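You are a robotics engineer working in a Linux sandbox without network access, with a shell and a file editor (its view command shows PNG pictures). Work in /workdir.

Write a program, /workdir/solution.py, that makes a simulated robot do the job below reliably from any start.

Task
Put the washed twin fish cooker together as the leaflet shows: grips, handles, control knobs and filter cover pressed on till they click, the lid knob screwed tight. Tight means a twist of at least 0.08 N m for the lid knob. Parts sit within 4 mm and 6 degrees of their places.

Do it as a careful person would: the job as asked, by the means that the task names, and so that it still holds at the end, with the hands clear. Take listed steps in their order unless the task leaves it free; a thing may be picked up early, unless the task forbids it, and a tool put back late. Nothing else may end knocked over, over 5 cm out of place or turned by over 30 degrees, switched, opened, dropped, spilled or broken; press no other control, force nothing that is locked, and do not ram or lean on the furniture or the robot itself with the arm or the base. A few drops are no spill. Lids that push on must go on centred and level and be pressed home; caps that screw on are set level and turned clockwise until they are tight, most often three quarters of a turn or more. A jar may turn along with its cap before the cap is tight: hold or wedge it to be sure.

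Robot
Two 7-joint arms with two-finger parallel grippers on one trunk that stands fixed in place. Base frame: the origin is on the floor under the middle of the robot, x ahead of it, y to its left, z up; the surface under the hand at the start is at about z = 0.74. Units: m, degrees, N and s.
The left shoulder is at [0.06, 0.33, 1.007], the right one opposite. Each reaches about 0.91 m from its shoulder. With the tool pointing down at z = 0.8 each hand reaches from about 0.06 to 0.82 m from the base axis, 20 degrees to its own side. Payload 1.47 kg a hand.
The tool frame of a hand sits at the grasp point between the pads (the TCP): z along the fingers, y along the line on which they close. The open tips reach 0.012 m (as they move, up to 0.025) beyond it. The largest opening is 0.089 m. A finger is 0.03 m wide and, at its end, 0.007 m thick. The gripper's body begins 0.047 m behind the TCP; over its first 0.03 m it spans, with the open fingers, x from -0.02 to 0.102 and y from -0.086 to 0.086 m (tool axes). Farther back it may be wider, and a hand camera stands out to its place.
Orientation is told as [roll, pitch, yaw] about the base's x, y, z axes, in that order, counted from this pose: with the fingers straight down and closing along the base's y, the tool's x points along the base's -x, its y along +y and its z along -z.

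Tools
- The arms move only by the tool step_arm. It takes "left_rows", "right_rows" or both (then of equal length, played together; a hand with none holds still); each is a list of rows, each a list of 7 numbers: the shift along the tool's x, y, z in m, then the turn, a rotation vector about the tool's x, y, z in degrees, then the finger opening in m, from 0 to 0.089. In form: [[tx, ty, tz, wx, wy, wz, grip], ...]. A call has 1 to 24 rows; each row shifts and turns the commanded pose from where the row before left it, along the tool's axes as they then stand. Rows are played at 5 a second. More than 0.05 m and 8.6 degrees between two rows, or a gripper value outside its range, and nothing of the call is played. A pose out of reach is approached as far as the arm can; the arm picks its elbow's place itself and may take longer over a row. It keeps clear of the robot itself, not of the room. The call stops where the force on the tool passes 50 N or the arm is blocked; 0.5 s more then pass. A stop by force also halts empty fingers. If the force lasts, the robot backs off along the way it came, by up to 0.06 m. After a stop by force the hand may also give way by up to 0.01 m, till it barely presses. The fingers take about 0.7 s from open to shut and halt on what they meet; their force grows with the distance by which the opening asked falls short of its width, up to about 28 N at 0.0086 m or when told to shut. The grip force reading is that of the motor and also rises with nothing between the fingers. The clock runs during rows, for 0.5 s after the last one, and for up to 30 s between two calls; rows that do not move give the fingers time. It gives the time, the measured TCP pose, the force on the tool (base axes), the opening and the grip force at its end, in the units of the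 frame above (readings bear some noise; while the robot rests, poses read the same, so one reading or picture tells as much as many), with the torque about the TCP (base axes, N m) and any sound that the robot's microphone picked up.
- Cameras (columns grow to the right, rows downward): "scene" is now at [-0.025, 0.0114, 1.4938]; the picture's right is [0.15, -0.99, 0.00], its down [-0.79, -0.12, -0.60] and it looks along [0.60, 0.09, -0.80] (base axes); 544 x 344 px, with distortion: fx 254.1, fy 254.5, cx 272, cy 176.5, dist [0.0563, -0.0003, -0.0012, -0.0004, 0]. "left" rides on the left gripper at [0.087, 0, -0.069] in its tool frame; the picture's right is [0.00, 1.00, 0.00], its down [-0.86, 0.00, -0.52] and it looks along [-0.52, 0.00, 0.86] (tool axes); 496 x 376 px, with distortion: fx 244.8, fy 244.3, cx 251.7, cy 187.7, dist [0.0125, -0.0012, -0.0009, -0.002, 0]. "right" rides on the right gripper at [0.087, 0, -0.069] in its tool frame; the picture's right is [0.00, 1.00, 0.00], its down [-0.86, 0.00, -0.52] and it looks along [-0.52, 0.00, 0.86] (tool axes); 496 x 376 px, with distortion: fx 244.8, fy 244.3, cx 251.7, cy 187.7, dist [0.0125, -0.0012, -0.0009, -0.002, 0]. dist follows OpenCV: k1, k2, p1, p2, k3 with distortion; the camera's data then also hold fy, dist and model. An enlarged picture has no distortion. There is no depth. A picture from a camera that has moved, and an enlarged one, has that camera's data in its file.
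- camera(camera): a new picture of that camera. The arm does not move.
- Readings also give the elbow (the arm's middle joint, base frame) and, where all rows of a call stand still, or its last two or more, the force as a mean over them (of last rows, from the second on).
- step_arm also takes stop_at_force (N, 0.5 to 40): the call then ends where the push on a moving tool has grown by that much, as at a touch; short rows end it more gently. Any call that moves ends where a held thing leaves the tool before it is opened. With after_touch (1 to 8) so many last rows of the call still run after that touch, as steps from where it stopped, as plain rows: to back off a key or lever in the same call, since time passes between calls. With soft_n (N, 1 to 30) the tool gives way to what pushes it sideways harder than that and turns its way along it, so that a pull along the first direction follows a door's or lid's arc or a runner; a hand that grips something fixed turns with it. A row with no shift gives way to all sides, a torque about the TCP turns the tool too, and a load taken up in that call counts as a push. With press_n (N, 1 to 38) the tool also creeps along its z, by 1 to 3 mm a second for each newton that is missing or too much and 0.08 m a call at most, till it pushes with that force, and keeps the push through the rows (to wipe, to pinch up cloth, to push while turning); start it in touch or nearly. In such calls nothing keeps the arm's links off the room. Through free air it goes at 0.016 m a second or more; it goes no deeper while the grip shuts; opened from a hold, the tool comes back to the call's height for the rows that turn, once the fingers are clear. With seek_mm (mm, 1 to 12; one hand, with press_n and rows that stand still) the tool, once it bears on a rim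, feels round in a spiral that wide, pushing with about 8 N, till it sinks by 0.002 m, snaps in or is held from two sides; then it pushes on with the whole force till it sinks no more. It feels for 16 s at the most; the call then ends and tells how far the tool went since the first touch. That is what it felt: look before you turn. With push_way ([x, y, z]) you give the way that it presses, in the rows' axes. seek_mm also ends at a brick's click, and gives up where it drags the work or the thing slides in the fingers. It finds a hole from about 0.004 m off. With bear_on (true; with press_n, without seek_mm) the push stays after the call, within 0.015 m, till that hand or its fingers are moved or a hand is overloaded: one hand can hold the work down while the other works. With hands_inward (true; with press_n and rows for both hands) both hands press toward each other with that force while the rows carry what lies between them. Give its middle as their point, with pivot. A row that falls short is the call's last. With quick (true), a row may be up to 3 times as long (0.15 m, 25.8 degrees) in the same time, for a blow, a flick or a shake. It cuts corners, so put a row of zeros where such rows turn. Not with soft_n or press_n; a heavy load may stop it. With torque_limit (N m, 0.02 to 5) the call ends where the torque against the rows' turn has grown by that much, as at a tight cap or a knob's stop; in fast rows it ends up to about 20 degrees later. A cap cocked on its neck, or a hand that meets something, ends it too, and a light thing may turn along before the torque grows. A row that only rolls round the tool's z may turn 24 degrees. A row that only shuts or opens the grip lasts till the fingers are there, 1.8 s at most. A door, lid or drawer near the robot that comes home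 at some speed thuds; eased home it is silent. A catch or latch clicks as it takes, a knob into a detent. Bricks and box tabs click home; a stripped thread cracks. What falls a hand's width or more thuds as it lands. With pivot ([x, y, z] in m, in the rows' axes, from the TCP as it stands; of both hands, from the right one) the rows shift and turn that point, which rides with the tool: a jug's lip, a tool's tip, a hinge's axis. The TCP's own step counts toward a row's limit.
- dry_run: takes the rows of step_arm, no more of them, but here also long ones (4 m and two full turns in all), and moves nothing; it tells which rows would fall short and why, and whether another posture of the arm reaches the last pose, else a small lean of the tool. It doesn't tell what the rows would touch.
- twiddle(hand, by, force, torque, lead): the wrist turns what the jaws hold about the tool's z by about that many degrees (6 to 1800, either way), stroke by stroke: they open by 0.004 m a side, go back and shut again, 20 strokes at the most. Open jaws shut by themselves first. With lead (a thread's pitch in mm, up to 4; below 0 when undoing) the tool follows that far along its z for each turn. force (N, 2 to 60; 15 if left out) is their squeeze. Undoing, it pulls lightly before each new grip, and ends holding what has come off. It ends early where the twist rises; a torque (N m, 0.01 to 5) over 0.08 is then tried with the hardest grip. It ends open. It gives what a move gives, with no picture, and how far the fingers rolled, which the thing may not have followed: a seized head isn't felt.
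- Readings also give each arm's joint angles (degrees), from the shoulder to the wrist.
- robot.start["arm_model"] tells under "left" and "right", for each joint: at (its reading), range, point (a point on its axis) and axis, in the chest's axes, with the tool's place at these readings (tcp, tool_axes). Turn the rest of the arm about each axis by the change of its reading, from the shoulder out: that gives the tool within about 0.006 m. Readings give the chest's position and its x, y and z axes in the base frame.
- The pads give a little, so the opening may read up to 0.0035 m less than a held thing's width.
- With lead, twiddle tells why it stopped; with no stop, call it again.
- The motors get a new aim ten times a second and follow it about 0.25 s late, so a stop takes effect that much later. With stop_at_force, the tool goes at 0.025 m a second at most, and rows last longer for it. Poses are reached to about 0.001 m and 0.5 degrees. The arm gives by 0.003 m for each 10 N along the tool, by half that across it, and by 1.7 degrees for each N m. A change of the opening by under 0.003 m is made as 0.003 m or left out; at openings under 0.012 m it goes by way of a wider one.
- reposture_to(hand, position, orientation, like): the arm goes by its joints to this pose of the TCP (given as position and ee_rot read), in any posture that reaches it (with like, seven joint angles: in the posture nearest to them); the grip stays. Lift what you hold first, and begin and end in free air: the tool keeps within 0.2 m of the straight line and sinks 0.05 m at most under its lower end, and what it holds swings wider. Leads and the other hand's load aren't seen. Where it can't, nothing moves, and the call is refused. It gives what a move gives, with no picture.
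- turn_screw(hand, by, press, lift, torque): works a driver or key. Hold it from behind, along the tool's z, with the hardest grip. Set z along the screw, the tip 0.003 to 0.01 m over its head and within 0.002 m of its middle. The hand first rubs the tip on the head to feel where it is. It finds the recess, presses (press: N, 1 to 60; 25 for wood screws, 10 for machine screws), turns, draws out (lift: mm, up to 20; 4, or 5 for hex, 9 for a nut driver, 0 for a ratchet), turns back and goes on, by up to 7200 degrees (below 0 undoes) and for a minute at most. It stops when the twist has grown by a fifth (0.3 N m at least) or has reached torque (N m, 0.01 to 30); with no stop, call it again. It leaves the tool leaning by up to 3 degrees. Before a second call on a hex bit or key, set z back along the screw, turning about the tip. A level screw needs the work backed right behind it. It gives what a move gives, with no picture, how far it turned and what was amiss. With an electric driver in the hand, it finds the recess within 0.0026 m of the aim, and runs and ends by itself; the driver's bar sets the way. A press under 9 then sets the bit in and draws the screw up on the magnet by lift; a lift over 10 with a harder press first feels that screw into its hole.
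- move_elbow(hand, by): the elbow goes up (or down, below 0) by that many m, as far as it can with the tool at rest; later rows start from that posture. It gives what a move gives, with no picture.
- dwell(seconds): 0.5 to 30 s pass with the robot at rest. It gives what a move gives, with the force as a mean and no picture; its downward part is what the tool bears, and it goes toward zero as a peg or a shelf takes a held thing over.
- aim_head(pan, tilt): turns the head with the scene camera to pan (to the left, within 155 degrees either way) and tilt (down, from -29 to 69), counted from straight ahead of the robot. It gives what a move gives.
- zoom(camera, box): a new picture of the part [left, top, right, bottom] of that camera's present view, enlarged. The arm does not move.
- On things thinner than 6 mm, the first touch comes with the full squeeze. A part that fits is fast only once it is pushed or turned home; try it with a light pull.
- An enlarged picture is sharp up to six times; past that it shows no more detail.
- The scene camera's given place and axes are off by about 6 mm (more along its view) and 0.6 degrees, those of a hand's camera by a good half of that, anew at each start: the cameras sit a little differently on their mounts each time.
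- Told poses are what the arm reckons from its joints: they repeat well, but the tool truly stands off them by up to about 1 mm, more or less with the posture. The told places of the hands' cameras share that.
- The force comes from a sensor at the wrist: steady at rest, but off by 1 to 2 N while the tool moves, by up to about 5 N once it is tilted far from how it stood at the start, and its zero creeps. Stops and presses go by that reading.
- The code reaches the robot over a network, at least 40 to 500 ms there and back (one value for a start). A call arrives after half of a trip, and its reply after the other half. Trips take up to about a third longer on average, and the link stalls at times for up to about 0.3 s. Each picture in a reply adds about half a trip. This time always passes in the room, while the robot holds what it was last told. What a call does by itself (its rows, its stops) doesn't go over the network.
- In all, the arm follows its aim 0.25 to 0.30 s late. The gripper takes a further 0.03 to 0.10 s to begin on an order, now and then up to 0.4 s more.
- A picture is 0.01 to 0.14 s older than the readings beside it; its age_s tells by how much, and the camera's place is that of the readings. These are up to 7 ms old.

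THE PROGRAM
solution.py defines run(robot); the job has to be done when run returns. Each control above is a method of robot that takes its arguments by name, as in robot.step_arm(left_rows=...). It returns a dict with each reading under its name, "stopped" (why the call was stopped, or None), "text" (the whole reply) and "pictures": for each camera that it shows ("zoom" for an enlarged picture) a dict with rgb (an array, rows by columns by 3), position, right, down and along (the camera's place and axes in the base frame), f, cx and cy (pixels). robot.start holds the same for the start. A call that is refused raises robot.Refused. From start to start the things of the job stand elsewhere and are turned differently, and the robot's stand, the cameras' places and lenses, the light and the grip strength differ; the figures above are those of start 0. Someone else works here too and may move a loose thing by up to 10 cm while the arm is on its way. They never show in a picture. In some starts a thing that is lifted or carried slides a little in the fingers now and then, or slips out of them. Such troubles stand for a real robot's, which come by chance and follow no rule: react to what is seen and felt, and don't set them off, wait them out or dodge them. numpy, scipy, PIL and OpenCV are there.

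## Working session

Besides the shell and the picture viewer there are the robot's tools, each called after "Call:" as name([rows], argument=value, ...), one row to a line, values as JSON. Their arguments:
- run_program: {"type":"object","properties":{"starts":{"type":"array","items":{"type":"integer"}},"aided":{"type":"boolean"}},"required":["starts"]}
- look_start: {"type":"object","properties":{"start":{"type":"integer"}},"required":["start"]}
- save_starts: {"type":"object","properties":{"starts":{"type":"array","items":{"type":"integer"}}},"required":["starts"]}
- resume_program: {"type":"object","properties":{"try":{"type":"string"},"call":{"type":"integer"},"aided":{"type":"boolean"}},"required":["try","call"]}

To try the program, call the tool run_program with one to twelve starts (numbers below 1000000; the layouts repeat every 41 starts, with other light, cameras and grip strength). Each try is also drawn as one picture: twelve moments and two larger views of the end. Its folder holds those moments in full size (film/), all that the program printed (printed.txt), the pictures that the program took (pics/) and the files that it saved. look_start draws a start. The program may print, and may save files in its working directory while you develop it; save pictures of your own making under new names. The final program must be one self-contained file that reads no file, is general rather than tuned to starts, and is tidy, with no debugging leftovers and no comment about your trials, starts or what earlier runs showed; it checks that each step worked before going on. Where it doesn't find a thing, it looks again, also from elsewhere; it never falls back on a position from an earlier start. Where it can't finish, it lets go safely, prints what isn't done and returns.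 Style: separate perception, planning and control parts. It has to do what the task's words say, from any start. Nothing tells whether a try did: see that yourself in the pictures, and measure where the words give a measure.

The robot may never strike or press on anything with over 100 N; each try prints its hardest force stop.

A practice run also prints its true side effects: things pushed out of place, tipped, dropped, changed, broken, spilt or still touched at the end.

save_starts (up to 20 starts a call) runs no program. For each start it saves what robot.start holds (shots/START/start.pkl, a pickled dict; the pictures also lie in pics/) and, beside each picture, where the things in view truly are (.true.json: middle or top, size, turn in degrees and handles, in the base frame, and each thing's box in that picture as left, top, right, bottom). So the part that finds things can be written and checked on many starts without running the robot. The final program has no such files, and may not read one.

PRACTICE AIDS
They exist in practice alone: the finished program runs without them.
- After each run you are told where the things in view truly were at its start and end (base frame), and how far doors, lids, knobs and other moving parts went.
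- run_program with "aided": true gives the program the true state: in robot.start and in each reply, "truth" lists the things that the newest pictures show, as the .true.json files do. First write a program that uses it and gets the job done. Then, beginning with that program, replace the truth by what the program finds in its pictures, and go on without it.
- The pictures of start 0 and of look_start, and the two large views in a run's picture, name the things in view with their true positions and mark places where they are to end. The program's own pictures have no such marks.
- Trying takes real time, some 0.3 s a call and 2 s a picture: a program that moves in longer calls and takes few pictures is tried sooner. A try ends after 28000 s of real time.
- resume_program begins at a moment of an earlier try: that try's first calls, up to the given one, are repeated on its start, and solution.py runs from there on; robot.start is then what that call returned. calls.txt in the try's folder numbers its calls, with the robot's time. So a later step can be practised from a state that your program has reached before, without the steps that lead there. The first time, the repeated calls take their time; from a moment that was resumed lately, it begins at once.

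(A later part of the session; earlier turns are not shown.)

```bash
cd /workdir && cat src/d_vision.py src/e_search.py
```

```text
# ======================================================================================
# Perception: finding the things in pictures and measuring their poses
# ======================================================================================


def camera_pose(picture):
    axes = Rotation.from_matrix(np.array([picture["right"], picture["down"], picture["along"]]).T)
    return pose(picture["position"], axes.as_matrix())


class Camera:
    """A camera whose pose on its carrier starts as told and is then calibrated."""

    def __init__(self, picture, carrier):
        self.pose = inverse(carrier) @ camera_pose(picture)
        self.f = picture["f"]
        self.size = np.array(picture["rgb"].shape[1::-1])
        self.centre = np.array([picture["cx"], picture["cy"]])

    def box_around(self, points, carrier):
        """The part of the picture to enlarge for these points; None if that would gain little."""
        local = apply(inverse(carrier @ self.pose), points)
        pixels = self.centre + self.f * local[:, :2] / np.maximum(local[:, 2:], 1e-3)
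        low, high = pixels.min(0), pixels.max(0)
        share = max(((high - low + 40) / self.size).max(), 0.25)
        if share > 0.8:
            return None
        corner = np.clip((low + high - share * self.size) / 2, 0, (1 - share) * self.size)
        return np.r_[corner, corner + share * self.size].round().astype(int).tolist()


class View:
    """A picture as a pinhole camera, with the (boxes, pose) of what was in its way."""

    def __init__(self, picture, camera, carrier, blockers=()):
        self.camera, self.carrier, self.blockers = camera, carrier, list(blockers)
        rgb = np.ascontiguousarray(picture["rgb"])
        self.f = picture["f"]
        self.centre = np.array([picture["cx"], picture["cy"]]) - 0.5
        self.size = np.array(rgb.shape[1::-1])
        self.pinhole = np.array([[self.f, 0, self.centre[0]], [0, self.f, self.centre[1]], [0, 0, 1]])
        self.whole = "dist" in picture
        if self.whole:
            lens = self.pinhole.copy()
            lens[1, 1] = picture.get("fy", self.f)
            maps = cv2.initUndistortRectifyMap(lens, np.array(picture["dist"], float), None, self.pinhole,
                                               rgb.shape[1::-1], cv2.CV_32FC1)
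            rgb = cv2.remap(rgb, *maps, cv2.INTER_CUBIC, borderMode=cv2.BORDER_REPLICATE)
        self.rgb = rgb
        self.smooth = cv2.GaussianBlur(np.sqrt(rgb.astype(np.float32) + 8) * 16, (0, 0), 0.8)
        self.white = np.percentile(rgb.mean(2), 85)
        self.place()

    def place(self, error=np.zeros(6)):
        self.pose = nudged(self.carrier @ self.camera.pose, error)
        self.eye = self.pose[:3, 3]

    def in_carrier(self):
        """The same view in its carrier's frame, with nothing in its way."""
        view = copy.copy(self)
        view.carrier, view.blockers = np.eye(4), []
        view.place()
        return view

    def project(self, points):
        """Pixels and depths of points."""
        local = (np.asarray(points) - self.eye) @ self.pose[:3, :3]
        depth = np.maximum(local[..., 2:], 1e-3)
        return self.centre + self.f * local[..., :2] / depth, depth[..., 0]

    def inside(self, pixels, margin=3):
        return ((pixels >= margin) & (pixels <= self.size - 1 - margin)).all(-1)

    def shows(self, points, others=()):
        """Which points are in the picture and behind nothing."""
        pixels, depths = self.project(points)
        result = self.inside(pixels) & (depths > 0.02)
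        for boxes, place in self.blockers + [(thing.boxes, thing.pose) for thing in others]:
            back = inverse(place)
            result[result] = ~hidden(apply(back, points[result]), apply(back, self.eye), boxes)
        return result

    def sample(self, image, pixels):
        pixels = pixels.astype(np.float32)
        return cv2.remap(image, pixels[..., 0], pixels[..., 1], cv2.INTER_LINEAR, borderMode=cv2.BORDER_REPLICATE)

    def gradient(self, pixels, normals):
        """How a shift in the room moves a point at unit depth along a direction of the picture."""
        slant = -((pixels - self.centre) * normals).sum(-1, keepdims=True)
        return np.concatenate([self.f * normals, slant], -1) @ self.pose[:3, :3].T


def hidden(points, eye, boxes, shrink=0.0):
    """Which points lie behind one of the boxes."""
    if not len(points):
        return np.zeros(0, bool)
    low, high = np.minimum(points.min(0), eye), np.maximum(points.max(0), eye)
    boxes = boxes[((boxes[:, 1] > low) & (boxes[:, 0] < high)).all(1)]
    inset = np.minimum(shrink, 0.4 * (boxes[:, 1] - boxes[:, 0]))
    slope = 1 / ((eye - points) + 1e-12)[:, None]
    a = (boxes[:, 0] + inset - points[:, None]) * slope
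    b = (boxes[:, 1] - inset - points[:, None]) * slope
    enter, leave = np.minimum(a, b).max(2), np.maximum(a, b).min(2)
    return ((enter < leave) & (leave > 0) & (enter < 1)).any(1)


def ramp(values, zero, one):
    return np.clip((values - zero) / (one - zero), 0, 1)


def colour_classes(rgb, white):
    """How well colours fit each of the named ones, from 0 to 1."""
    rgb = rgb.astype(np.float32) + 10
    light = rgb.mean(-1) / (white + 10)
    green, blue = rgb[..., 1] / rgb[..., 0], rgb[..., 2] / rgb[..., 0]
    plain = ramp(rgb.min(-1) / rgb.max(-1), 0.55, 0.75)
    return np.stack([ramp(light, 0.65, 0.45) * ramp(green, 0.5, 0.7),
                     ramp(light, 0.25, 0.4) * plain,
                     ramp(light, 0.65, 0.9) * plain,
                     ramp(green, 0.62, 0.48) * ramp(blue / green, 0.6, 0.75),
                     ramp(blue, 0.45, 0.32) * ramp(blue / green, 0.75, 0.6),
                     ramp(blue, 1.2, 1.45),
                     ramp(blue, 0.78, 0.68) * ramp(green, 0.6, 0.7)], -1).astype(np.float32)


def showing_edges(shape, eye):
    """The edge points that show from an eye in the shape's frame: rows, places, outward directions, shades."""
    to_eye = unit(eye - shape.rows[:, :3])
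    along, a, b = ((shape.rows[:, i:i + 3] * to_eye).sum(1) for i in (3, 6, 9))
    shown = ((a > 0) != (b > 0)) | ((shape.rows[:, 14] > 0) & (np.minimum(a, b) > 0.15))
    shown &= np.abs(along) < 0.97
    rows, inner = shape.rows[shown], (np.minimum(a, b) > 0)[shown, None]
    face_a, face_b = rows[:, 6:9], rows[:, 9:12]
    across = unit(np.cross(rows[:, 3:6], to_eye[shown]))
    across *= np.sign(dot(across, face_a + np.where(inner, -face_b, face_b)))
    points = rows[:, :3] + rows[:, 12:13] * np.where(inner, unit(face_a + face_b), across)
    shades = np.where((inner & (dot(face_a, face_b) < 0.9))[:, 0], 0, rows[:, 13])
    unrounded = rows[:, :3] + 1.42 * rows[:, 12:13] * unit(face_a + face_b)
    keep = ~hidden(unrounded + 0.4 * MM * across, eye, shape.boxes, 0.3 * MM)
    return rows[keep], points[keep], across[keep], shades[keep]


class Edges:
    """The edge points of a thing that a view should show."""

    def __init__(self, thing, view, others):
        self.thing, self.view, place = thing, view, thing.pose
        rows, points, across, shades = showing_edges(thing.kind.shape, apply(inverse(place), view.eye))
        keep = view.shows(apply(place, points), [other for other in others if other is not thing])
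        self.local, self.along, self.across, self.shades = points[keep], rows[keep, 3:6], across[keep], shades[keep]

    def measure(self, reach):
        """Looks across each point for the picture's edge, within the reach.

        Returns the points, their gradients, the edges' offsets and how much each is to be trusted.
        """
        view, place = self.view, self.thing.pose
        points = apply(place, self.local)
        pixels, depths = view.project(points)
        along, outward = (view.project(apply(place, self.local + 1e-4 * way))[0] - pixels
                          for way in (self.along, self.across))
        along = unit(along)
        normals = along[:, ::-1] * (1, -1)
        normals *= np.sign(dot(normals, outward))
        scale = view.f / depths
        reaches = np.clip(reach * scale, 1.6, 40)[:, None]
        steps = np.arange(-np.ceil(reaches.max()) - 2, np.ceil(reaches.max()) + 3)
        line = pixels[:, None] + steps[:, None] * normals[:, None]
        colours = np.array([view.sample(view.smooth, line + k * along[:, None]) for k in (-1.5, 0, 1.5)])
        before, on, after = colours - colours.mean(3, keepdims=True) * (self.shades == SHINY)[:, None, None]
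        profile = (before + on + after) / 3
        slope, askew = (profile[:, 2:] - profile[:, :-2]) / 2, (after - before)[:, 1:-1] / 3
        strength = np.sqrt((slope ** 2).mean(2))
        straight = ramp(np.sqrt((askew ** 2).mean(2)) / (strength + 1e-3), 0.8, 0.35)[:, 1:-1]
        strength *= np.where(slope.mean(2) * self.shades[:, None] < -0.3 * strength, 0.2, 1.0)
        left, middle, right, steps = strength[:, :-2], strength[:, 1:-1], strength[:, 2:], steps[2:-2]
        near = steps / reaches
        merit = np.sqrt(middle) * np.exp(-0.7 * near ** 2) * straight
        merit *= (middle >= left) & (middle > right) & (np.abs(near) <= 1)
        best = (np.arange(len(merit)), merit.argmax(1))
        bend = np.minimum(left[best] - 2 * middle[best] + right[best], -1e-6)
        offsets = steps[best[1]] + np.clip((left[best] - right[best]) / (2 * bend), -0.5, 0.5)
        trust = (merit[best] > 0) * straight[best] * ramp(middle[best], 0.8, 3.5)
        trust *= ramp((offsets / reaches[:, 0]) ** 2, 1, 0) ** 2
        noise = 3 * np.hypot(0.5, 0.3 * MM * scale)
        return points, view.gradient(pixels, normals) / (depths * noise)[:, None], offsets / noise, trust


def doubt(across, up, tilt, spin):
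    """How far a pose may be off: sideways and up in mm, in tilt and spin in degrees. As an information matrix."""
    return np.diag(np.r_[np.array([across, across, up]) * MM, np.radians([tilt, tilt, spin])] ** -2.0)


def doubt_at_pads(place, tool, width, shifts, turns):
    """The doubt of a pose, given in mm and degrees along the tool's axes for the point between the pads."""
    pads = apply(tool, (0, 0, tip_reach(width) - 0.008)) - place[:3, 3]
    to_tool = block_diag(tool[:3, :3].T, tool[:3, :3].T)
    to_tool[:3, 3:] = tool[:3, :3].T @ np.cross(np.eye(3), pads).T
    return to_tool.T @ np.diag(np.r_[np.array(shifts) * MM, np.radians(turns)] ** -2.0) @ to_tool


VAST, WIDE, NARROW = (12, 10, 8, 6, 4, 3, 2, 1.5, 1), (6, 5, 4, 3, 2, 1.5, 1, 1), (2.5, 2, 1.5, 1, 1)


def fit(doubts, views, things, reaches):
    """Moves the keys of doubts till the edges of the things meet those in the views.

    A key is a camera, or a thing that moves with what is fixed to it. Returns the share of each thing's edges that was found.
    """
    columns = {item: np.arange(6 * i, 6 * i + 6) for i, item in enumerate([*doubts, *views])}
    prior = block_diag(*doubts.values(), *[doubt(0.5, 0.5, 0.07, 0.07)] * len(views))
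    starts, state = {item: item.pose for item in doubts}, np.zeros(len(prior))
    movers = [item for item in doubts if isinstance(item, Thing)]
    for number, reach in enumerate(reaches):
        if number % 3 == 0:
            sights = [(bearer, Edges(rider, view, things)) for rider in dict.fromkeys([*movers, *things])
                      if (bearer := rider.borne_by(movers, True)) for view in views]
            sights = [(thing, edges) for thing, edges in sights if len(edges.local) > 3]
        matrix, vector, found = prior.copy(), -prior @ state, {thing: [np.zeros(4)] for thing in movers}
        for thing, edges in sights:
            view = edges.view
            points, gradients, offsets, trust = edges.measure(reach * MM)
            by_view = -np.c_[gradients, np.cross(points - view.eye, gradients)]
            blocks = {thing: np.c_[gradients, np.cross(points - thing.pose[:3, 3], gradients)], view: by_view}
            if view.camera in doubts:
                blocks[view.camera] = (by_view.reshape(-1, 3) @ view.carrier[:3, :3]).reshape(-1, 6)
            jacobian, index = np.hstack(list(blocks.values())), np.concatenate([columns[item] for item in blocks])
            matrix[np.ix_(index, index)] += jacobian.T @ (jacobian * trust[:, None])
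            vector[index] += jacobian.T @ (offsets * trust)
            found[thing].append(trust)
        state += np.linalg.solve(matrix, vector)
        for item in doubts:
            item.pose = nudged(starts[item], state[columns[item]])
        for view in views:
            view.place(state[columns[view]])
    for view in views:
        view.place()
    return {thing: np.concatenate(trusts).mean() for thing, trusts in found.items()}


def fit_best(thing, guesses, views, things):
    """Fits a thing from each guess (pose, doubt, reaches, handicap) and keeps the best. Returns its share found."""
    results = []
    for thing.pose, its_doubt, reaches, handicap in guesses:
        share = fit({thing: its_doubt}, views, things, reaches)[thing]
        results.append((share * (1 - handicap), share, thing.pose))
    _, share, thing.pose = max(results, key=lambda result: result[0])
    return share


def calibrate_on_fingers(camera, views):
    """Finds where a hand's camera sits from the open fingers in its views."""
    fingers, views = Thing(FINGERS, np.eye(4)), [view.in_carrier() for view in views]
    doubts = {fingers: doubt(0.01, 0.01, 0.01, 0.01), camera: doubt(4, 4, 0.3, 0.3)}
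    told, results = camera.pose, []
    for shift in (0, -5, 5):
        camera.pose = shifted(told, (shift * MM, 0, 0))
        for view in views:
            view.place()
        results.append((fit(doubts, views, [], VAST)[fingers], camera.pose))
    camera.pose = max(results, key=lambda result: result[0])[1]


def colour_match(thing, views, things):
    """How well the thing's spots show their colours, from 0 to 1."""
    shape, matches = thing.kind.shape, [np.full(1, 0.5)]
    if not len(shape.spots):
        return 1.0
    points = apply(thing.pose, shape.spots)
    for view in views:
        classes = colour_classes(view.sample(view.rgb, view.project(points)[0][None])[0], view.white)
        shown = view.shows(points, [other for other in things if other is not thing])
        matches.append(classes[shown, shape.colours[shown]])
    return np.concatenate(matches).mean()


class Chart:
    """Views laid onto level planes over a patch of the room and averaged, for matching outlines seen from above."""

    def __init__(self, views, low, high, cell):
        self.views, self.low, self.cell = views, np.array(low, float), cell
        self.shape = tuple(fft.next_fast_len(int(n)) for n in (np.array(high) - low) / cell)
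        self.features = [self._features(view) for view in views]
        self.spectra = {}

    def _features(self, view):
        """For each pixel the doubled heading of its edge and its colour classes, times its weight, and the weight."""
        cell = self.cell * view.f / (view.eye[2] - MAT_TOP)
        image = cv2.GaussianBlur(view.smooth, (0, 0), max(0.3 * cell - 0.5, 0.1))
        slopes = np.stack([cv2.Sobel(image, -1, *order) for order in ((1, 0), (0, 1))], -1) / 8
        energy = (slopes ** 2).sum(-1)
        level = unit(view.gradient(np.indices(view.size).T[:, :, None], slopes)[..., :2]) @ (1, 1j)
        edges = (level ** 2 * energy).mean(2) / (energy.mean(2) + max(0.7, 4 * np.median(energy)))
        weight = np.zeros(view.size[::-1], np.float32)
        weight[3:-3, 3:-3] = 1
        for boxes, place in view.blockers:
            for pixels, depths in zip(*view.project(apply(place, corners(boxes)))):
                if depths.min() > 0.01:
                    cv2.fillConvexPoly(weight, cv2.convexHull(pixels.astype(np.int32)), 0)
        rays = unit(np.dstack([np.indices(view.size).T - view.centre, np.full_like(weight, view.f)]))
        weight = cv2.erode(weight, np.ones((7, 7))) * np.maximum(-rays @ view.pose[2, :3], 0) ** 3
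        layers = np.dstack([2.5 * edges.real, 2.5 * edges.imag, colour_classes(view.rgb, view.white), np.ones_like(weight)])
        return cv2.GaussianBlur((layers * weight[..., None]).astype(np.float32), (0, 0), 0.8 * cell)

    def level(self, z):
        """The mean features on the plane at that height: edges first, then the colour classes."""
        total = 0
        for view, features in zip(self.views, self.features):
            to_room = np.array([[0, self.cell, self.low[0]], [self.cell, 0, self.low[1]], [0, 0, z]])
            to_room[:, 2] -= view.eye
            warp = view.pinhole @ view.pose[:3, :3].T @ to_room
            total = total + cv2.warpPerspective(features, warp, self.shape[::-1], flags=cv2.INTER_LINEAR | cv2.WARP_INVERSE_MAP)
        mean = total[..., :-1] / (total[..., -1:] + 0.1)
        return [mean[..., 0] + 1j * mean[..., 1], *mean[..., 2:].transpose(2, 0, 1)]

    def matches(self, kind, rest, floor):
        """The poses of a kind of thing that lies in a given way at a given height, the likeliest first."""
        points, weights, layers = template(kind.shape, rest)
        heights = MAT_TOP + np.round((points[:, 2] + floor - MAT_TOP) / (8 * MM)) * 8 * MM
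        radius = np.linalg.norm(points[:, :2], axis=1).max()
        span = kind.yaws or (0, kind.period if abs(rest[2, 2]) > 0.99 else 360)
        yaws = np.arange(*span, min(np.degrees(1.7 * self.cell / radius), 12))
        best, best_yaw = np.full(self.shape, -np.inf), np.zeros(self.shape)
        for yaw in yaws:
            spin = np.exp(1j * np.radians(yaw))
            cells = points[:, :2] @ (1, 1j) * spin / self.cell
            cells = np.round([cells.real, cells.imag]).astype(int) % np.array(self.shape)[:, None]
            spectrum = 0
            for z, layer in set(zip(heights, layers)):
                chosen = (heights == z) & (layers == layer)
                stamp = np.zeros(self.shape, np.complex64)
                np.add.at(stamp, tuple(cells[:, chosen]), weights[chosen] * (1 if layer else spin ** 2))
                if (z, layer) not in self.spectra:
                    self.spectra[z, layer] = fft.fft2(self.level(z)[layer])
                spectrum = spectrum + self.spectra[z, layer] * fft.fft2(stamp).conj()
            score = fft.ifft2(spectrum).real
            best_yaw[score > best], best = yaw, np.maximum(best, score)
        peaks = np.argwhere(best == cv2.dilate(best, np.ones((7, 7))))
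        peaks = peaks[np.argsort(-best[tuple(peaks.T)])[:60]]
        return [flat(*(self.low + peak * self.cell), floor, best_yaw[tuple(peak)]) @ rest for peak in peaks]


def resting(kind, angle):
    """The pose of a thing that lies turned about its x axis, with its lowest point at height 0."""
    rotation = turn((1, 0, 0), angle)
    return pose(-UP * (corners(kind.shape.boxes) @ rotation[2]).min(), rotation)


def template(shape, rest):
    """The edge points and spots that show from above, their weights and their layers in a chart."""
    points, weights = [], []
    for eye in itertools.product((-0.08, 0.08), (-0.08, 0.08), (0.6,)):
        rows, local = showing_edges(shape, apply(inverse(rest), eye))[:2]
        points.append(apply(rest, local))
        weights.append(-((rows[:, 3:6] @ rest[:2, :3].T @ (1, 1j)) ** 2))
    points, weights = np.vstack(points), np.concatenate(weights)
    bands = np.round(points[:, 2] / 0.015).astype(int)
    keep = np.bincount(bands - bands.min(), np.abs(weights))[bands - bands.min()] > 0.015 * np.abs(weights).sum()
    points, weights = points[keep], weights[keep] / np.abs(weights[keep]).sum()
    spots = np.full(len(shape.spots), 0.5 / max(len(shape.spots), 1))
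    return (np.vstack([points, apply(rest, shape.spots)]), np.r_[weights, spots],
            np.r_[np.zeros(len(points), int), 1 + shape.colours])


def best_views(thing, views, count):
    """The views that show the thing largest, one for each place of a camera."""
    def size(view):
        return view.shows(thing.corners).mean() * view.f / np.linalg.norm(thing.middle - view.eye)
    chosen = []
    for view in sorted(views, key=size, reverse=True):
        if len(chosen) < count and size(view) > 0 and all(np.linalg.norm(view.eye - v.eye) > 0.01 for v in chosen):
            chosen.append(view)
    return chosen


def turn_to_pointer(knob, views, things):
    """Turns a knob's pose to the line on its top."""
    angles = np.arange(0, 360, 2)
    sines, cosines = np.sin(np.radians(angles)), np.cos(np.radians(angles))
    local = np.array([np.c_[r * sines, -r * cosines, np.full(len(angles), 17.2)] for r in range(5, 12)])
    points, total = apply(knob.pose, local * MM), np.zeros(len(angles))
    for view in views:
        colours = view.sample(view.smooth, view.project(points)[0])
        sides = [np.roll(colours, steps, 1) - colours for steps in (-11, 11)]
        ridge = np.sqrt(np.maximum(sides[0] * sides[1], 0)).mean(2)
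        shown = view.shows(points.reshape(-1, 3), [thing for thing in things if thing is not knob])
        total += np.median(ridge * shown.reshape(ridge.shape), 0)
    total = sum(np.roll(total, steps) for steps in range(-3, 4))
    line = Thing(POINTER, knob.pose @ flat(0, 0, 0, angles[total.argmax()]))
    fit({line: doubt(1, 0.1, 0.1, 12)}, views, [], (1.5, 1, 1, 0.7))
    knob.pose = knob.pose @ flat(0, 0, 0, yaw_of(inverse(knob.pose) @ line.pose))


class Scene:
    """What is known about the room: the parts, and the fixtures that are to be left alone."""

    SURE = 0.3

    def __init__(self):
        self.parts, self.fixtures = [], []

    def all(self, kind):
        return [thing for thing in self.parts + self.fixtures if thing.kind is kind]

    def on_table(self, points, margin=0.0):
        table = self.all(TABLE)[0]
        return (np.abs(apply(inverse(table.pose), points)[..., :2]) < table.boxes[0, 1, :2] - margin).all(-1)

    def mat_depths(self, points):
        """How far inside the rim of a mat the points lie. Off the mats that is negative."""
        depths = [(mat.boxes[0, 1, :2] - np.abs(apply(inverse(mat.pose), points)[..., :2])).min(-1)
                  for mat in self.all(WIDE_MAT) + self.all(NARROW_MAT)]
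        return np.max(depths + [np.full(points.shape[:-1], -1.0)], 0)

    def vacant(self, thing):
        """Whether a thing that seems to be seen is over the table, and not where another is known to be."""
        if thing.kind is TABLE:
            return True
        peers = self.all(thing.kind) if thing.kind.fixed else self.parts
        bodies = [(other.hull if other.kind is thing.kind else other.boxes, other.pose) for other in peers + self.all(LEAFLET)]
        core = (*thing.middle[:2], thing.corners[:, 2].min()) + np.outer((2 * MM, 7 * MM), UP)
        return self.on_table(thing.middle) and not (bodies and Space(bodies).distance(core).min() < 0)

    def score(self, thing, support, views):
        return support * (0.3 + 0.7 * colour_match(thing, views, self.parts))

    def sight(self, kind, chart, views):
        """The best match for a kind of thing that isn't known yet, and its score."""
        best, size = (None, 0.0), np.ptp(kind.shape.boxes[..., :2])
        for angle, floor in itertools.product(kind.rests, kind.floors):
            guesses = (Thing(kind, place) for place in chart.matches(kind, resting(kind, angle), floor))
            for thing in itertools.islice(filter(self.vacant, guesses), 4):
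                close = best_views(thing, views, 4)
                if kind.fixed:
                    support = fit({thing: doubt(15, 0.3, 0.05, 3)}, close, self.parts, (14, 12, 9, 6, 4, 3))
                else:
                    support = fit({thing: doubt(6, 6, np.degrees(0.008 / size), 8)}, close, self.parts, (8, *WIDE[:-1]))
                score = self.score(thing, support[thing], close)
                if score > best[1] and self.vacant(thing):
                    best = thing, score
        return best

    def find(self, kinds, views, low, high, cell):
        """Looks in the views for those things of the kinds that aren't known yet."""
        chart = Chart([view for view in views if view.whole], low, high, cell)
        for kind in kinds:
            for _ in range(kind.count - len(self.all(kind))):
                thing, score = self.sight(kind, chart, views)
                if score > (0.1 if kind.fixed else self.SURE):
                    (self.fixtures if kind.fixed else self.parts).append(thing)

    def lies(self, thing):
        """The ways in which a thing may lie where it is, on a mat, off it or on its rim: (pose, doubt, handicap)."""
        def grounded(place, floor):
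            return raised(place, floor - apply(place, corners(thing.boxes))[..., 2].min())

        level, middle = thing.kind.at_rest(thing.pose), thing.middle
        points = apply(level, corners(thing.boxes).reshape(-1, 3))
        depths = self.mat_depths(points[points[:, 2] < points[:, 2].min() + 4 * MM])
        result = [(grounded(level, MAT_TOP), doubt(4, 0.2, 0.1, 6), 0.3 * (depths.max() < -5 * MM)),
                  (grounded(level, TABLE_TOP), doubt(4, 0.2, 0.1, 6), 0.3 * (depths.max() > 5 * MM))]
        if depths.max() > -5 * MM and self.mat_depths(middle) < 5 * MM:
            inward = self.mat_depths(middle + MM * np.eye(3)) - self.mat_depths(middle)
            lean = min(np.degrees(np.arctan2(MAT_TOP - TABLE_TOP, -depths.min())), 30)
            result += [(grounded(place, TABLE_TOP), doubt(4, 0.7, 0.4 * lean, 6), 0.06)
                       for place in (thing.pose, about(middle, turn(np.cross(inward, UP), lean)) @ level)]
        return result

    def measure(self, thing, views, reaches=WIDE):
        """Refines the pose of a loose thing. Returns how well it matches the views."""
        free = doubt(4, 3, np.degrees(0.005 / np.ptp(thing.boxes[..., :2])), 6)
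        fit({thing: free}, views, self.parts, reaches)
        guesses = [(place, its_doubt, reaches, handicap) for place, its_doubt, handicap in self.lies(thing)]
        share = fit_best(thing, guesses + [(thing.pose, free, NARROW, 0.35)], views, self.parts)
        if thing.kind.pointer and thing.pose[2, 2] > 0.5:
            turn_to_pointer(thing, views, self.parts)
            share = fit({thing: doubt(1, 0.2, 0.1, 0.1)}, views, self.parts, NARROW)[thing]
        return self.score(thing, share, views)

    def calibrate(self, views):
        """Fits the cameras of the views, which are known to see their fingers right, along with the parts."""
        for reaches in (WIDE, NARROW):
            doubts = {view.camera: doubt_at_pads(view.camera.pose, np.eye(4), WIDEST, (0.4, 0.4, 0.4), (0.4, 0.4, 0.4))
                      for view in views}
            for part in self.parts:
                self.measure(part, best_views(part, views, 4), reaches)
                if alike(part.pose, part.kind.at_rest(part.pose), MM, 0.5):
                    doubts[part] = doubt(4, 0.3, 0.1, 3)
            fit(doubts, views, self.parts, reaches)

    def refind(self, thing, views, radius):
        """Measures a thing, and looks around it in case that it has been moved. Returns how well it matches."""
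        score, everything = self.measure(thing, views), self.parts
        riders = [part for part in self.parts if part.borne_by([thing])]
        size = np.ptp(thing.boxes[..., :2])
        chart = Chart([view for view in views if view.whole], thing.middle[:2] - radius - size,
                      thing.middle[:2] + radius + size, 3 * MM if size + radius > 0.2 else 2 * MM)
        self.parts = [part for part in everything if part not in riders]
        rival, rival_score = self.sight(merged(thing, riders) if len(riders) > 1 else thing.kind, chart, views)
        self.parts = everything
        if rival_score > max(score + 0.1, self.SURE):
            thing.pose = rival.pose
            score = self.measure(thing, views)
        return score

    def gauge(self, thing, views):
        """Refines the pose of the cooker or of a part in it, which may have been pushed. Returns its share found."""
        height = (thing.base.pose @ thing.seat)[2, 3] if thing.base else TABLE_TOP
        place, play = flat(*thing.pose[:2, 3], height, yaw_of(thing.pose)), (0.1, 0.03)
        guesses = [(place, doubt(1, *play, 0.4), NARROW, 0)]
        for shift in ((0, 0, 0), (4, 0, 0), (-4, 0, 0), (0, 4, 0), (0, -4, 0)):
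            guesses.append((place @ pose(np.array(shift) * MM), doubt(4, *play, 2), WIDE, 0.08))
        return fit_best(thing, guesses, views, self.parts)

    def gauge_load(self, hand, views):
        """Checks whether what a hand holds has slid or turned between the pads. Returns its share found."""
        load = hand.load
        firm = doubt_at_pads(load.pose, hand.pose, hand.width, (0.1, 0.1, 0.1), (0.1, 0.1, 0.1))
        loose = doubt_at_pads(load.pose, hand.pose, hand.width, (3, 0.5, 3), (1, 5, 1))
        return fit_best(load, [(load.pose, firm, NARROW, 0), (load.pose, loose, WIDE, 0.2), (load.pose, loose, VAST, 0.25)],
                        views, self.parts)
```

```bash
cd /workdir && cat src/h_control.py src/i_job.py
```

```text
# ======================================================================================
# Control: moving, feeling and looking with the hands
# ======================================================================================


@dataclass(frozen=True)
class Pace:
    """The longest shift and turn of one row."""
    shift: float
    turn: float


BRISK, STEADY, GENTLE, CREEP = Pace(0.04, 8.0), Pace(0.025, 6.0), Pace(0.01, 2.5), Pace(0.0025, 1.5)


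class Link:
    """The robot, its newest readings and the clicks that it has heard."""

    def __init__(self, robot):
        self.robot, self.readings = robot, robot.start
        self.clicked = False

    def call(self, tool, **arguments):
        """Makes a call. A part has clicked from when it snaps on till when it pops off."""
        self.readings = getattr(self.robot, tool)(**arguments)
        for sound in re.findall(r"\b(snap|click|pop)", self.readings["text"].partition("heard:")[2].partition("\n")[0]):
            self.clicked = sound != "pop"
        return self.readings

    def picture(self, camera, box=None):
        if box is None:
            return self.robot.camera(camera=camera)["pictures"][camera]
        return self.robot.zoom(camera=camera, box=box)["pictures"]["zoom"]


def roll_pitch_yaw(rotation):
    yaw = heading(rotation[:, 0])
    pitch = heading((np.hypot(*rotation[:2, 0]), -rotation[2, 0]))
    rest = turn((0, 1, 0), -pitch) @ turn(UP, -yaw) @ rotation
    return [float(heading(rest[1:, 1])), float(pitch), float(yaw)]


class Hand:
    """One arm with its gripper and camera. Its home is out of the other arm's way."""

    def __init__(self, link, side, swivels, home, lean):
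        self.link, self.side = link, side
        self.arm = Arm(link.readings, side, swivels)
        self.home = self.arm.facing_out(self.arm.shoulder + home, lean)
        self.camera = Camera(link.readings["pictures"][side], self.pose)
        self.opening, self.load = WIDEST, None

    def read(self, name):
        return np.array(self.link.readings[f"{self.side}_{name}"])

    @property
    def pose(self):
        return pose(self.read("position"), Rotation.from_euler("xyz", self.read("ee_rot"), degrees=True).as_matrix()) @ DOWN

    @property
    def joints(self):
        return self.read("joint angles")

    @property
    def width(self):
        return float(np.clip(self.read("gripper_width"), 0, WIDEST))

    def play(self, steps, **options):
        """Plays steps along the tool's axes. Tells whether a touch that was asked for has ended them."""
        rows = [[*map(float, step), float(self.opening)] for step in steps]
        stopped = self.link.call("step_arm", **{f"{self.side}_rows": rows}, **options)["stopped"]
        if stopped and not (options and "force" in stopped or "seek_mm" in options):
            raise Setback(f"the {self.side} hand was {stopped}")
        return bool(stopped)

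    def follow(self, path, pace, **options):
        """Moves through the poses, easing in and out. Tells whether it ended at a touch."""
        path = [self.pose, *path]
        steps = np.array([difference(b, a) for a, b in itertools.pairwise(path)])
        lengths = np.maximum(np.linalg.norm(steps[:, :3], axis=1) / pace.shift,
                             np.degrees(np.linalg.norm(steps[:, 3:], axis=1)) / pace.turn)
        marks = np.r_[0, np.cumsum(lengths + 1e-9)]
        for begin, end in itertools.pairwise(np.linspace(0, marks[-1], int(marks[-1] / 20) + 2)):
            count = int(np.ceil(end - begin))
            shares = np.r_[0.3, 0.7, np.ones(count - 2), 0.7, 0.3] if count > 2 else np.ones(count)
            places = np.interp(begin + (end - begin) * np.cumsum(shares) / shares.sum(), marks, np.arange(len(marks)))
            legs = np.minimum(places.astype(int), len(steps) - 1)
            poses = [self.pose] + [nudged(path[leg], steps[leg] * (place - leg)) for leg, place in zip(legs, places)]
            moves = [difference(inverse(a) @ b, np.eye(4)) for a, b in itertools.pairwise(poses)]
            if self.play([np.r_[move[:3], np.degrees(move[3:])] for move in moves] + [np.zeros(6)], **options):
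                return True
        return False

    def move(self, goal, pace=GENTLE, **options):
        """Goes straight to the pose and corrects what the readings show to be left. Tells whether it touched."""
        for _ in range(3):
            if alike(self.pose, goal, 0.4 * MM, 0.4):
                break
            if self.follow([goal], pace, **options):
                return True
        return False

    def swing(self, goal, posture):
        """Goes by the joints, in parts short enough for the tool to stay near the straight line."""
        halfway = (self.joints + posture) / 2
        middle, ends = self.arm.tools(halfway)[0], np.array([self.pose[:3, 3], goal[:3, 3]])
        divisible = np.abs(posture - self.joints).max() > 20
        if not divisible or (np.linalg.norm(middle[:3, 3] - ends.mean(0)) < 0.15 and middle[2, 3] > ends[:, 2].min() - 0.03):
            try:
                stopped = self.link.call("reposture_to", hand=self.side, position=goal[:3, 3].tolist(),
                                         orientation=roll_pitch_yaw((goal @ DOWN)[:3, :3]), like=posture.tolist())["stopped"]
            except self.link.robot.Refused as refusal:
                if not divisible:
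                    raise Setback(f"the {self.side} arm can't swing there: {refusal}") from refusal
            else:
                if stopped:
                    raise Setback(f"the {self.side} hand was {stopped}")
                return
        self.swing(middle, halfway)
        self.swing(goal, posture)

    def travel(self, legs):
        for leg in legs:
            if leg.swing:
                self.swing(leg.tools[-1], leg.joints[-1])
            elif not all(alike(self.pose, tool, MM, 1) for tool in leg.tools):
                self.follow(leg.tools, STEADY if self.load else BRISK)

    def grip(self, opening):
        self.opening = min(opening, WIDEST)
        if abs(self.width - self.opening) > 1.5 * MM:
            self.play([np.zeros(6)])

    def hold(self, thing):
        """Notes what the hand holds from now on, or that it holds nothing."""
        if self.load and self.load.base is self:
            self.load.attach(None)
        self.load = thing
        if thing:
            thing.attach(self)

    def back_off(self, distance):
        self.move(self.pose @ pose((0, 0, -distance)), STEADY)

    def press(self, force, lean=0.3, **options):
        """Pushes down with the force and eases off again. A lean toward the shoulder makes up for the arm's give."""
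        way = unit(lean * unit((self.arm.shoulder - self.pose[:3, 3]) * (1, 1, 0)) - UP) @ self.pose[:3, :3]
        self.play([np.zeros(6)] * 6, press_n=force, push_way=way.tolist(), **options)
        self.play([np.zeros(6)] * 6, press_n=1, push_way=way.tolist())

    def twiddle(self, angle, torque, lead):
        """Turns what the jaws hold. Tells whether it has become tight."""
        reply = self.link.call("twiddle", hand=self.side, by=angle, force=15, torque=torque, lead=lead)
        self.opening = self.width
        return "rose to the torque" in reply["text"]

    def look(self, points=None):
        """A new view, enlarged to the points if any are given."""
        picture = self.link.picture(self.side, None if points is None else self.camera.box_around(points, self.pose))
        return View(picture, self.camera, self.pose, [(gripper_boxes(self.width)[:9], self.pose)])


# ======================================================================================
# The job
# ======================================================================================


class Crew:
    """The two hands, what is known of the room, and moves along planned routes."""

    def __init__(self, robot):
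        self.link, self.scene = Link(robot), Scene()
        self.left = Hand(self.link, "left", (0, 15, -15), (0.41, 0.29, 0.15), 20)
        self.right = Hand(self.link, "right", (20, 35, 5), (0.44, 0.09, 0.55), 90)
        self.planner = Planner(self.scene, [self.left, self.right])

    def route(self, hand, goal):
        legs = self.planner.router(hand).route(hand.joints, hand.pose, goal)
        if not legs:
            raise Setback(f"the {hand.side} hand has no safe route")
        return legs

    def go(self, hand, goal):
        hand.travel(self.route(hand, goal))

    def park(self, hand):
        if not alike(hand.pose, hand.home, 0.01, 5):
            self.go(hand, hand.home)

    def make_way_for(self, hand):
        self.park(self.planner.other(hand))


class Lookout:
    """Takes the cameras to where they can see, and keeps the scene up to date."""

    EYES = {"right": [(0.70, -0.04), (0.68, -0.30), (0.42, -0.26)],
            "left": [(0.42, 0.04), (0.62, 0.25), (0.38, 0.50), (0.60, 0.64), (0.44, 0.78)]}
    EYE_HEIGHT = 1.19
    AREA = (0.1, -0.65), (1.0, 1.05)

    def __init__(self, crew):
        self.crew, self.scene = crew, crew.scene

    def head_view(self, picture=None):
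        picture = picture or self.crew.link.picture("scene")
        return View(picture, Camera(picture, np.eye(4)), np.eye(4))

    def find_table(self):
        views = [self.head_view(self.crew.link.readings["pictures"]["scene"])]
        for pan in (0, -20, 20, 0):
            self.scene.find([TABLE], views, (0, -1), (1.4, 1.4), 6 * MM)
            for table in self.scene.all(TABLE):
                self.scene.fixtures += [Thing(WALL, table.pose), Thing(UNSEEN, table.pose)]
                return
            self.crew.link.call("aim_head", pan=pan, tilt=50)
            views.append(self.head_view())
        raise Setback("the table can't be made out")

    def put_eye(self, hand, eye):
        """Takes the hand's camera to a point, looking straight down. Tells whether it can get there."""
        tool = hand.arm.facing_out(eye, 28)
        try:
            self.crew.go(hand, shifted(tool, eye - apply(tool, hand.camera.pose[:3, 3])))
        except Setback:
            return False
        return True

    def view_from(self, hand, eye):
        """A whole and an enlarged view straight down from a point, if the hand's camera can get there."""
        middle = eye * (1, 1, 0) + TABLE_TOP * UP + 0.19 * np.array([(1, 0, 0), (-1, 0, 0)])
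        return [hand.look(), hand.look(middle)] if self.put_eye(hand, eye) else []

    def sweep(self, shift=(0, 0, 0)):
        """Views of the whole table."""
        views = []
        for hand in (self.crew.right, self.crew.left):
            self.crew.make_way_for(hand)
            for eye in self.EYES[hand.side]:
                views += self.view_from(hand, np.array([*eye, self.EYE_HEIGHT]) + shift)
        return views

    def survey(self):
        """Finds everything on the table and calibrates the hands' cameras on it."""
        scene, views = self.scene, []
        self.find_table()
        for shift in ((0, 0, 0), (-0.05, 0.06, -0.06), (0.04, 0.1, -0.04)):
            views += self.sweep(shift)
            for hand in self.crew.planner.hands:
                calibrate_on_fingers(hand.camera, [view for view in views if view.camera is hand.camera and view.whole])
            for view in views:
                view.place()
            scene.find(PARTS, views, *self.AREA, 3 * MM)
            if all(len(scene.all(kind)) == kind.count for kind in PARTS):
                break
        if not scene.all(HOUSING):
            raise Setback("the housing can't be found")
        overview = [view for view in views if view.whole] + [self.head_view()]
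        scene.find([WIDE_MAT, NARROW_MAT], overview, (0, -0.8), (1.1, 1.2), 5 * MM)
        scene.find([LEAFLET], overview, (0.55, -0.8), (1.3, 1.2), 5 * MM)
        scene.fixtures = [thing for thing in scene.fixtures if thing.kind is not UNSEEN]
        self.calibrate(views)
        scene.fixtures += [Thing(STAND, heater.pose) for heater in scene.all(HEATER)]

    def calibrate(self, views):
        """Adds views of the housing from all round, and fits the cameras along with the parts."""
        scene, hand, housing = self.scene, self.crew.left, self.scene.all(HOUSING)[0]
        for spin in (-120, -40, 40, 120):
            self.crew.go(hand, hand.arm.facing_out(housing.pose[:3, 3] + 0.26 * UP, 8, spin))
            views.append(hand.look())
        scene.calibrate(views)

    def check_on(self, hand, thing):
        """Looks for a thing from where the hand is, then from higher up, then all over the table."""
        score = self.scene.refind(thing, [hand.look(), hand.look(thing.corners)], 0.12)
        if score < Scene.SURE and not hand.load:
            eye = np.r_[thing.middle[:2], self.EYE_HEIGHT - 0.06]
            views = self.view_from(hand, eye + 0.05 * unit((hand.arm.shoulder - eye) * (1, 1, 0)))
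            score = self.scene.refind(thing, views, 0.2) if views else score
            if score < Scene.SURE:
                score = self.scene.refind(thing, self.sweep(), 0.6)
        if score < Scene.SURE:
            raise Setback(f"the {thing.kind.name} can't be found")
        return score

    def oversee(self, hand, thing):
        """Measures the cooker from above, and in it a part and what bears that. Returns its share of edges found."""
        cooker, *parts = thing.stack
        self.put_eye(hand, cooker.pose[:3, 3] + 0.42 * UP)
        views = [hand.look(cooker.corners)]
        share = self.scene.gauge(cooker, views)
        if share < 0.22:
            share = self.check_on(hand, cooker)
        if parts and thing.kind not in BULKY:
            views.append(hand.look(thing.corners))
        for part in parts:
            share = self.scene.gauge(part, views)
        return share


class Fitter:
    """Takes the parts to their seats and fastens them."""

    SAG = 2
    PROBES = np.vstack([np.zeros((2, 2)), circle(1.4, count=6)[[0, 3, 1, 4, 2, 5]]]) * MM

    def __init__(self, crew, lookout):
        self.crew, self.lookout, self.scene, self.planner = crew, lookout, crew.scene, crew.planner
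        self.mounted, self.fallback = [], None

    def mount(self, step):
        """Does one step of the leaflet."""
        base = [thing for thing in self.scene.all(HOUSING) + self.mounted if thing.kind is step.base][step.which]
        loose = [thing for thing in self.scene.all(step.part) if thing not in self.mounted]
        if not loose:
            raise Setback(f"the {step.part.name} can't be found")
        thing = min(loose, key=lambda thing: np.linalg.norm(thing.middle - self.crew.left.arm.shoulder))
        moves = setbacks = 0
        while thing not in self.mounted:
            if moves > 8:
                raise Setback(f"the {thing.kind.name} doesn't get to its seat")
            try:
                moves += self.advance(thing, step, base, moves < 2)
            except Setback:
                setbacks += 1
                self.recover()
                if setbacks > 5:
                    raise
                self.look_again(thing, base)

    def advance(self, thing, step, base, choosy):
        """Makes one transfer, unless the thing isn't where the plan has it."""
        seat = base.pose @ pose(np.array(step.seat) * MM)
        plan = self.planner.transfer(thing, step, seat, choosy)
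        thing.seat = inverse(base.pose) @ raised(plan.place, -step.drop * MM)
        if not self.take(plan, thing):
            return 0.3
        if plan.taken_by:
            plan = self.pass_on(plan, thing, step, seat)
        if plan.final:
            self.install(plan, thing, step, base)
        else:
            self.put_down(plan, thing)
        return 1

    def recover(self):
        """Leaves both hands empty and clear, with what they held back where it came from."""
        for hand in self.planner.hands:
            if hand.load and self.holds(self.fallback):
                with contextlib.suppress(Setback):
                    self.put_down(self.fallback, hand.load)
            if hand.load or hand.opening < hand.width - 2 * MM:
                hand.grip(hand.width + 0.012)
                hand.hold(None)
            if hand.pose[2, 3] < 0.95:
                with contextlib.suppress(Setback):
                    hand.move(hand.pose @ pose((0, 0, -0.03)), GENTLE, stop_at_force=10)

    def look_again(self, thing, base):
        """Finds the cooker and a loose thing anew."""
        with contextlib.suppress(Setback):
            self.crew.make_way_for(self.crew.left)
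            self.lookout.oversee(self.crew.left, base)
        if thing.base is None:
            hand = min(self.planner.hands, key=lambda hand: np.linalg.norm(thing.middle - hand.arm.shoulder))
            self.crew.make_way_for(hand)
            self.lookout.put_eye(hand, np.r_[thing.middle[:2], 1.13])
            with contextlib.suppress(Setback):
                self.lookout.check_on(hand, thing)

    @staticmethod
    def holds(plan):
        """Whether the fingers are as far apart as the grasp is wide."""
        return -min(4 * MM, plan.grasp.width / 2) < plan.hand.width - plan.grasp.width < 3 * MM

    def take(self, plan, thing):
        """Grips the thing. False if it isn't where the plan has it."""
        hand, planned = plan.hand, thing.pose
        hover = plan.grasp.hold @ pose((0, 0, -Planner.HOVER))
        self.crew.make_way_for(hand)
        hand.grip(plan.opening)
        self.crew.go(hand, planned @ hover)
        self.lookout.check_on(hand, thing)
        if not (alike(thing.pose, planned, 5 * MM, 8) and alike(hand.pose, planned @ hover, 0.01, 5)):
            return False
        hand.move(thing.pose @ hover)
        self.close_on(plan, thing)
        self.fallback = Transfer(hand, plan.grasp, plan.opening, thing.pose)
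        if plan.grasp.pinch.slant:
            thing.pose = thing.pose @ about_flange(plan.grasp, self.SAG)
        return True

    def close_on(self, plan, thing):
        hand, goal = plan.hand, thing.pose @ plan.grasp.hold
        hand.move(goal, GENTLE, stop_at_force=6)
        if alike(hand.pose, goal, 3 * MM, 3):
            hand.grip(0)
            if self.holds(plan):
                return hand.hold(thing)
            hand.grip(plan.opening)
        thing.failed.append(plan.grasp.hold)
        raise Setback(f"the fingers missed the {thing.kind.name}")

    def check_load(self, plan, view):
        """Checks that the hand still holds its load, and measures how it sits in the fingers."""
        if not self.holds(plan):
            raise Setback(f"the {plan.hand.load.kind.name} has slipped")
        self.scene.gauge_load(plan.hand, [view])

    def release(self, plan, thing, base=None):
        hand = plan.hand
        hand.grip(min(plan.opening, plan.grasp.width + 8 * MM))
        hand.hold(None)
        thing.attach(base)
        hand.back_off(Planner.HOVER)

    def put_down(self, plan, thing):
        hand = plan.hand
        self.crew.go(hand, raised(plan.place, 0.02) @ inverse(thing.offset))
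        self.check_load(plan, hand.look(thing.corners))
        hand.move(raised(plan.place, 0.012) @ inverse(thing.offset), GENTLE, stop_at_force=5)
        if not hand.move(raised(hand.pose, -0.025), CREEP, stop_at_force=4):
            raise Setback(f"nothing bears the {thing.kind.name}")
        self.release(plan, thing)
        thing.pose = pose((*thing.pose[:2, 3], plan.place[2, 3]), plan.place[:3, :3])
        thing.failed.clear()

    def pass_on(self, plan, thing, step, seat):
        """Passes the thing to the other hand. Returns that hand's transfer."""
        giver, taker, take = plan.hand, self.planner.other(plan.hand), plan.taken_by
        taking = Transfer(taker, take, take.width + 0.012, plan.place)
        self.crew.go(giver, plan.place @ inverse(thing.offset))
        self.check_load(plan, giver.look(thing.corners))
        taker.grip(taking.opening)
        for back in (0.1, Planner.HOVER):
            self.crew.go(taker, thing.pose @ take.hold @ pose((0, 0, -back)))
            view = taker.look(thing.corners)
            view.blockers.append((gripper_boxes(giver.width), giver.pose))
            fit({thing: doubt(2, 2, 2, 2)}, [view], self.scene.parts, WIDE)
        taker.move(thing.pose @ take.hold @ pose((0, 0, -Planner.HOVER)))
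        self.close_on(taking, thing)
        giver.grip(plan.grasp.width + 0.012)
        giver.hold(None)
        giver.back_off(0.1)
        self.crew.park(giver)
        picks = [(0, take, taking.opening)]
        self.fallback = self.planner.standing(taker, thing, picks, step, self.planner.seatings(thing, step, seat))
        if not self.fallback:
            raise Setback(f"there is no room to stand the {thing.kind.name}")
        return self.fallback

    def install(self, plan, thing, step, base):
        self.crew.link.clicked = False
        self.bring(plan, thing, step, base)
        (self.sink if plan.grasp.pinch.slant else self.land)(plan, thing, step, base)
        if step.joint == SCREWS:
            self.screw(plan, thing, base)
        for force in (24, 28):
            if step.joint == CLICKS and not self.crew.link.clicked:
                plan.hand.press(force)
        self.release(plan, thing, base)
        if step.joint == CLICKS and not self.crew.link.clicked:
            self.push_home(plan, thing, base)
        self.inspect(plan.hand, thing, step)
        self.mounted.append(thing)
        floating = thing if step.joint == RESTS else base
        if floating.kind in FLOATING:
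            self.straighten(plan, thing, floating)

    def aim(self, plan, thing, base, height):
        """Looks at the held thing and, unless that hides it, at its base.

        Returns the tool's pose that has the thing at a height over its seat.
        """
        view = plan.hand.look(np.vstack([base.corners, thing.corners]))
        self.check_load(plan, view)
        if thing.kind not in BULKY and self.scene.gauge(base, [view]) < 0.15:
            raise Setback(f"the {base.kind.name} isn't where it was")
        return raised(base.pose @ thing.seat, height) @ inverse(thing.offset)

    def bring(self, plan, thing, step, base):
        """Carries the thing to just over its seat."""
        hand, height = plan.hand, step.hover + step.drop * MM
        goal = raised(base.pose @ thing.seat, height) @ inverse(thing.offset)
        for _ in range(3):
            *before, descent = self.crew.route(hand, goal)
            hand.travel(before)
            planned, goal = goal, self.aim(plan, thing, base, height)
            if alike(goal, planned, 0.01, 6):
                break
        path = goal @ inverse(planned) @ descent.tools
        hand.move(path[0])
        if hand.follow(path, GENTLE, stop_at_force=6):
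            raise Setback(f"the {thing.kind.name} met something on its way in")

    def land(self, plan, thing, step, base):
        """Lines the thing up and lowers it into its seat. A floating base would follow a search, so it is probed."""
        hand, firm = plan.hand, base.kind not in FLOATING
        for probe in self.PROBES[:4] if firm else self.PROBES:
            for _ in range(3):
                goal = shifted(self.aim(plan, thing, base, step.hover + step.drop * MM), (*probe, 0))
                settled = alike(hand.pose, goal, 1.5 * MM, 1)
                hand.move(goal, GENTLE, stop_at_force=6)
                if settled:
                    break
            if self.lower(hand, thing, step, base, 4, firm):
                return
        raise Setback(f"the {thing.kind.name} doesn't go in")

    def sink(self, plan, thing, step, base):
        """Rolls a slanted pinch upright, with the thing partly in its base, and lowers it the rest of the way."""
        hand, place = plan.hand, thing.pose
        holds = place @ rolled_holds(plan.grasp)
        hand.follow(holds, GENTLE)
        thing.pose = place
        if not any(self.lower(hand, thing, step, base, 7, True) for _ in range(3)):
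            hand.follow(holds[::-1], GENTLE)
            thing.pose = place
            raise Setback(f"the {thing.kind.name} doesn't go in")

    def lower(self, hand, thing, step, base, force, search):
        """Lowers the thing till it bears. Unless it has passed the entry of its seat, lifts it again and says so."""
        def height():
            return thing.pose[2, 3] - (base.pose @ thing.seat)[2, 3]

        inside = (step.entry - max(2, 0.35 * (step.entry - step.drop))) * MM
        bears = hand.move(raised(hand.pose, -height() - 5 * MM), CREEP, stop_at_force=force)
        if search and height() > inside:
            hand.press(8, 0, seek_mm=5)
        if bears and height() < inside:
            return True
        hand.move(raised(hand.pose, step.hover + step.drop * MM - height()), GENTLE)
        return False

    def straighten(self, plan, thing, floating):
        """Shifts a part that lies loose in the cooker to the middle of its seat, by the thing that was set on last."""
        hand, hold = plan.hand, plan.grasp.seated
        for slack in (1.5, 1.8, 2.1):
            if alike(floating.offset, floating.seat, slack * MM, 1.5):
                return
            hand.grip(plan.grasp.width + 8 * MM)
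            self.crew.go(hand, thing.pose @ hold @ pose((0, 0, -Planner.HOVER)))
            if not hand.move(thing.pose @ hold, GENTLE, stop_at_force=5):
                hand.grip(0)
                before = hand.pose
                hand.move(floating.base.pose @ floating.seat @ inverse(floating.pose) @ before, CREEP, stop_at_force=9)
                floating.pose = hand.pose @ inverse(before) @ floating.pose
                hand.grip(plan.grasp.width + 8 * MM)
            hand.back_off(Planner.HOVER)
            self.lookout.oversee(hand, floating)

    def push_home(self, plan, thing, base):
        """Presses a thing that sits on its seat with the fingertips, till it clicks."""
        hand, pinch = plan.hand, plan.grasp.pinch
        top = apply(base.pose @ thing.seat, (np.array(pinch.centre) + pinch.height / 2 * UP) * MM)
        tool = pose(top, hand.pose[:3, :3]) @ pose((0, 0, -tip_reach(0)))
        hand.grip(0)
        hand.move(raised(tool, 0.015))
        hand.move(raised(tool, -0.003), CREEP, stop_at_force=4)
        for force in (28, 36):
            if not self.crew.link.clicked:
                hand.press(force)
        hand.move(raised(tool, Planner.HOVER))
        if not self.crew.link.clicked:
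            thing.attach(None)
            raise Setback(f"the {thing.kind.name} doesn't click")

    def screw(self, plan, thing, base):
        """Turns the thing clockwise till it is tight and down on its seat."""
        hand = plan.hand
        hand.press(4)
        tight = any(hand.twiddle(720, 0.15, 1.0) for _ in range(4))
        if not tight or thing.pose[2, 3] - (base.pose @ thing.seat)[2, 3] > 2.5 * MM:
            raise Setback(f"the {thing.kind.name} doesn't get tight on its seat")

    def inspect(self, hand, thing, step):
        """Checks that the thing that has been let go sits in its seat."""
        thing.offset = thing.seat
        share = self.lookout.oversee(hand, thing)
        if step.joint == RESTS and (share < 0.15 or not alike(thing.offset, thing.seat, 8 * MM, 8)):
            thing.attach(None)
            raise Setback(f"the {thing.kind.name} doesn't sit in its seat")


def run(robot):
    crew = Crew(robot)
    lookout = Lookout(crew)
    fitter = Fitter(crew, lookout)
    try:
        lookout.survey()
        for step in STEPS:
            fitter.mount(step)
    except (Setback, robot.Refused) as trouble:
        fitter.recover()
        print(f"Stopped: {trouble}. Not mounted:", ", ".join(step.part.name for step in STEPS[len(fitter.mounted):]))
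    for hand in (crew.left, crew.right):
        with contextlib.suppress(Setback):
            crew.park(hand)
```

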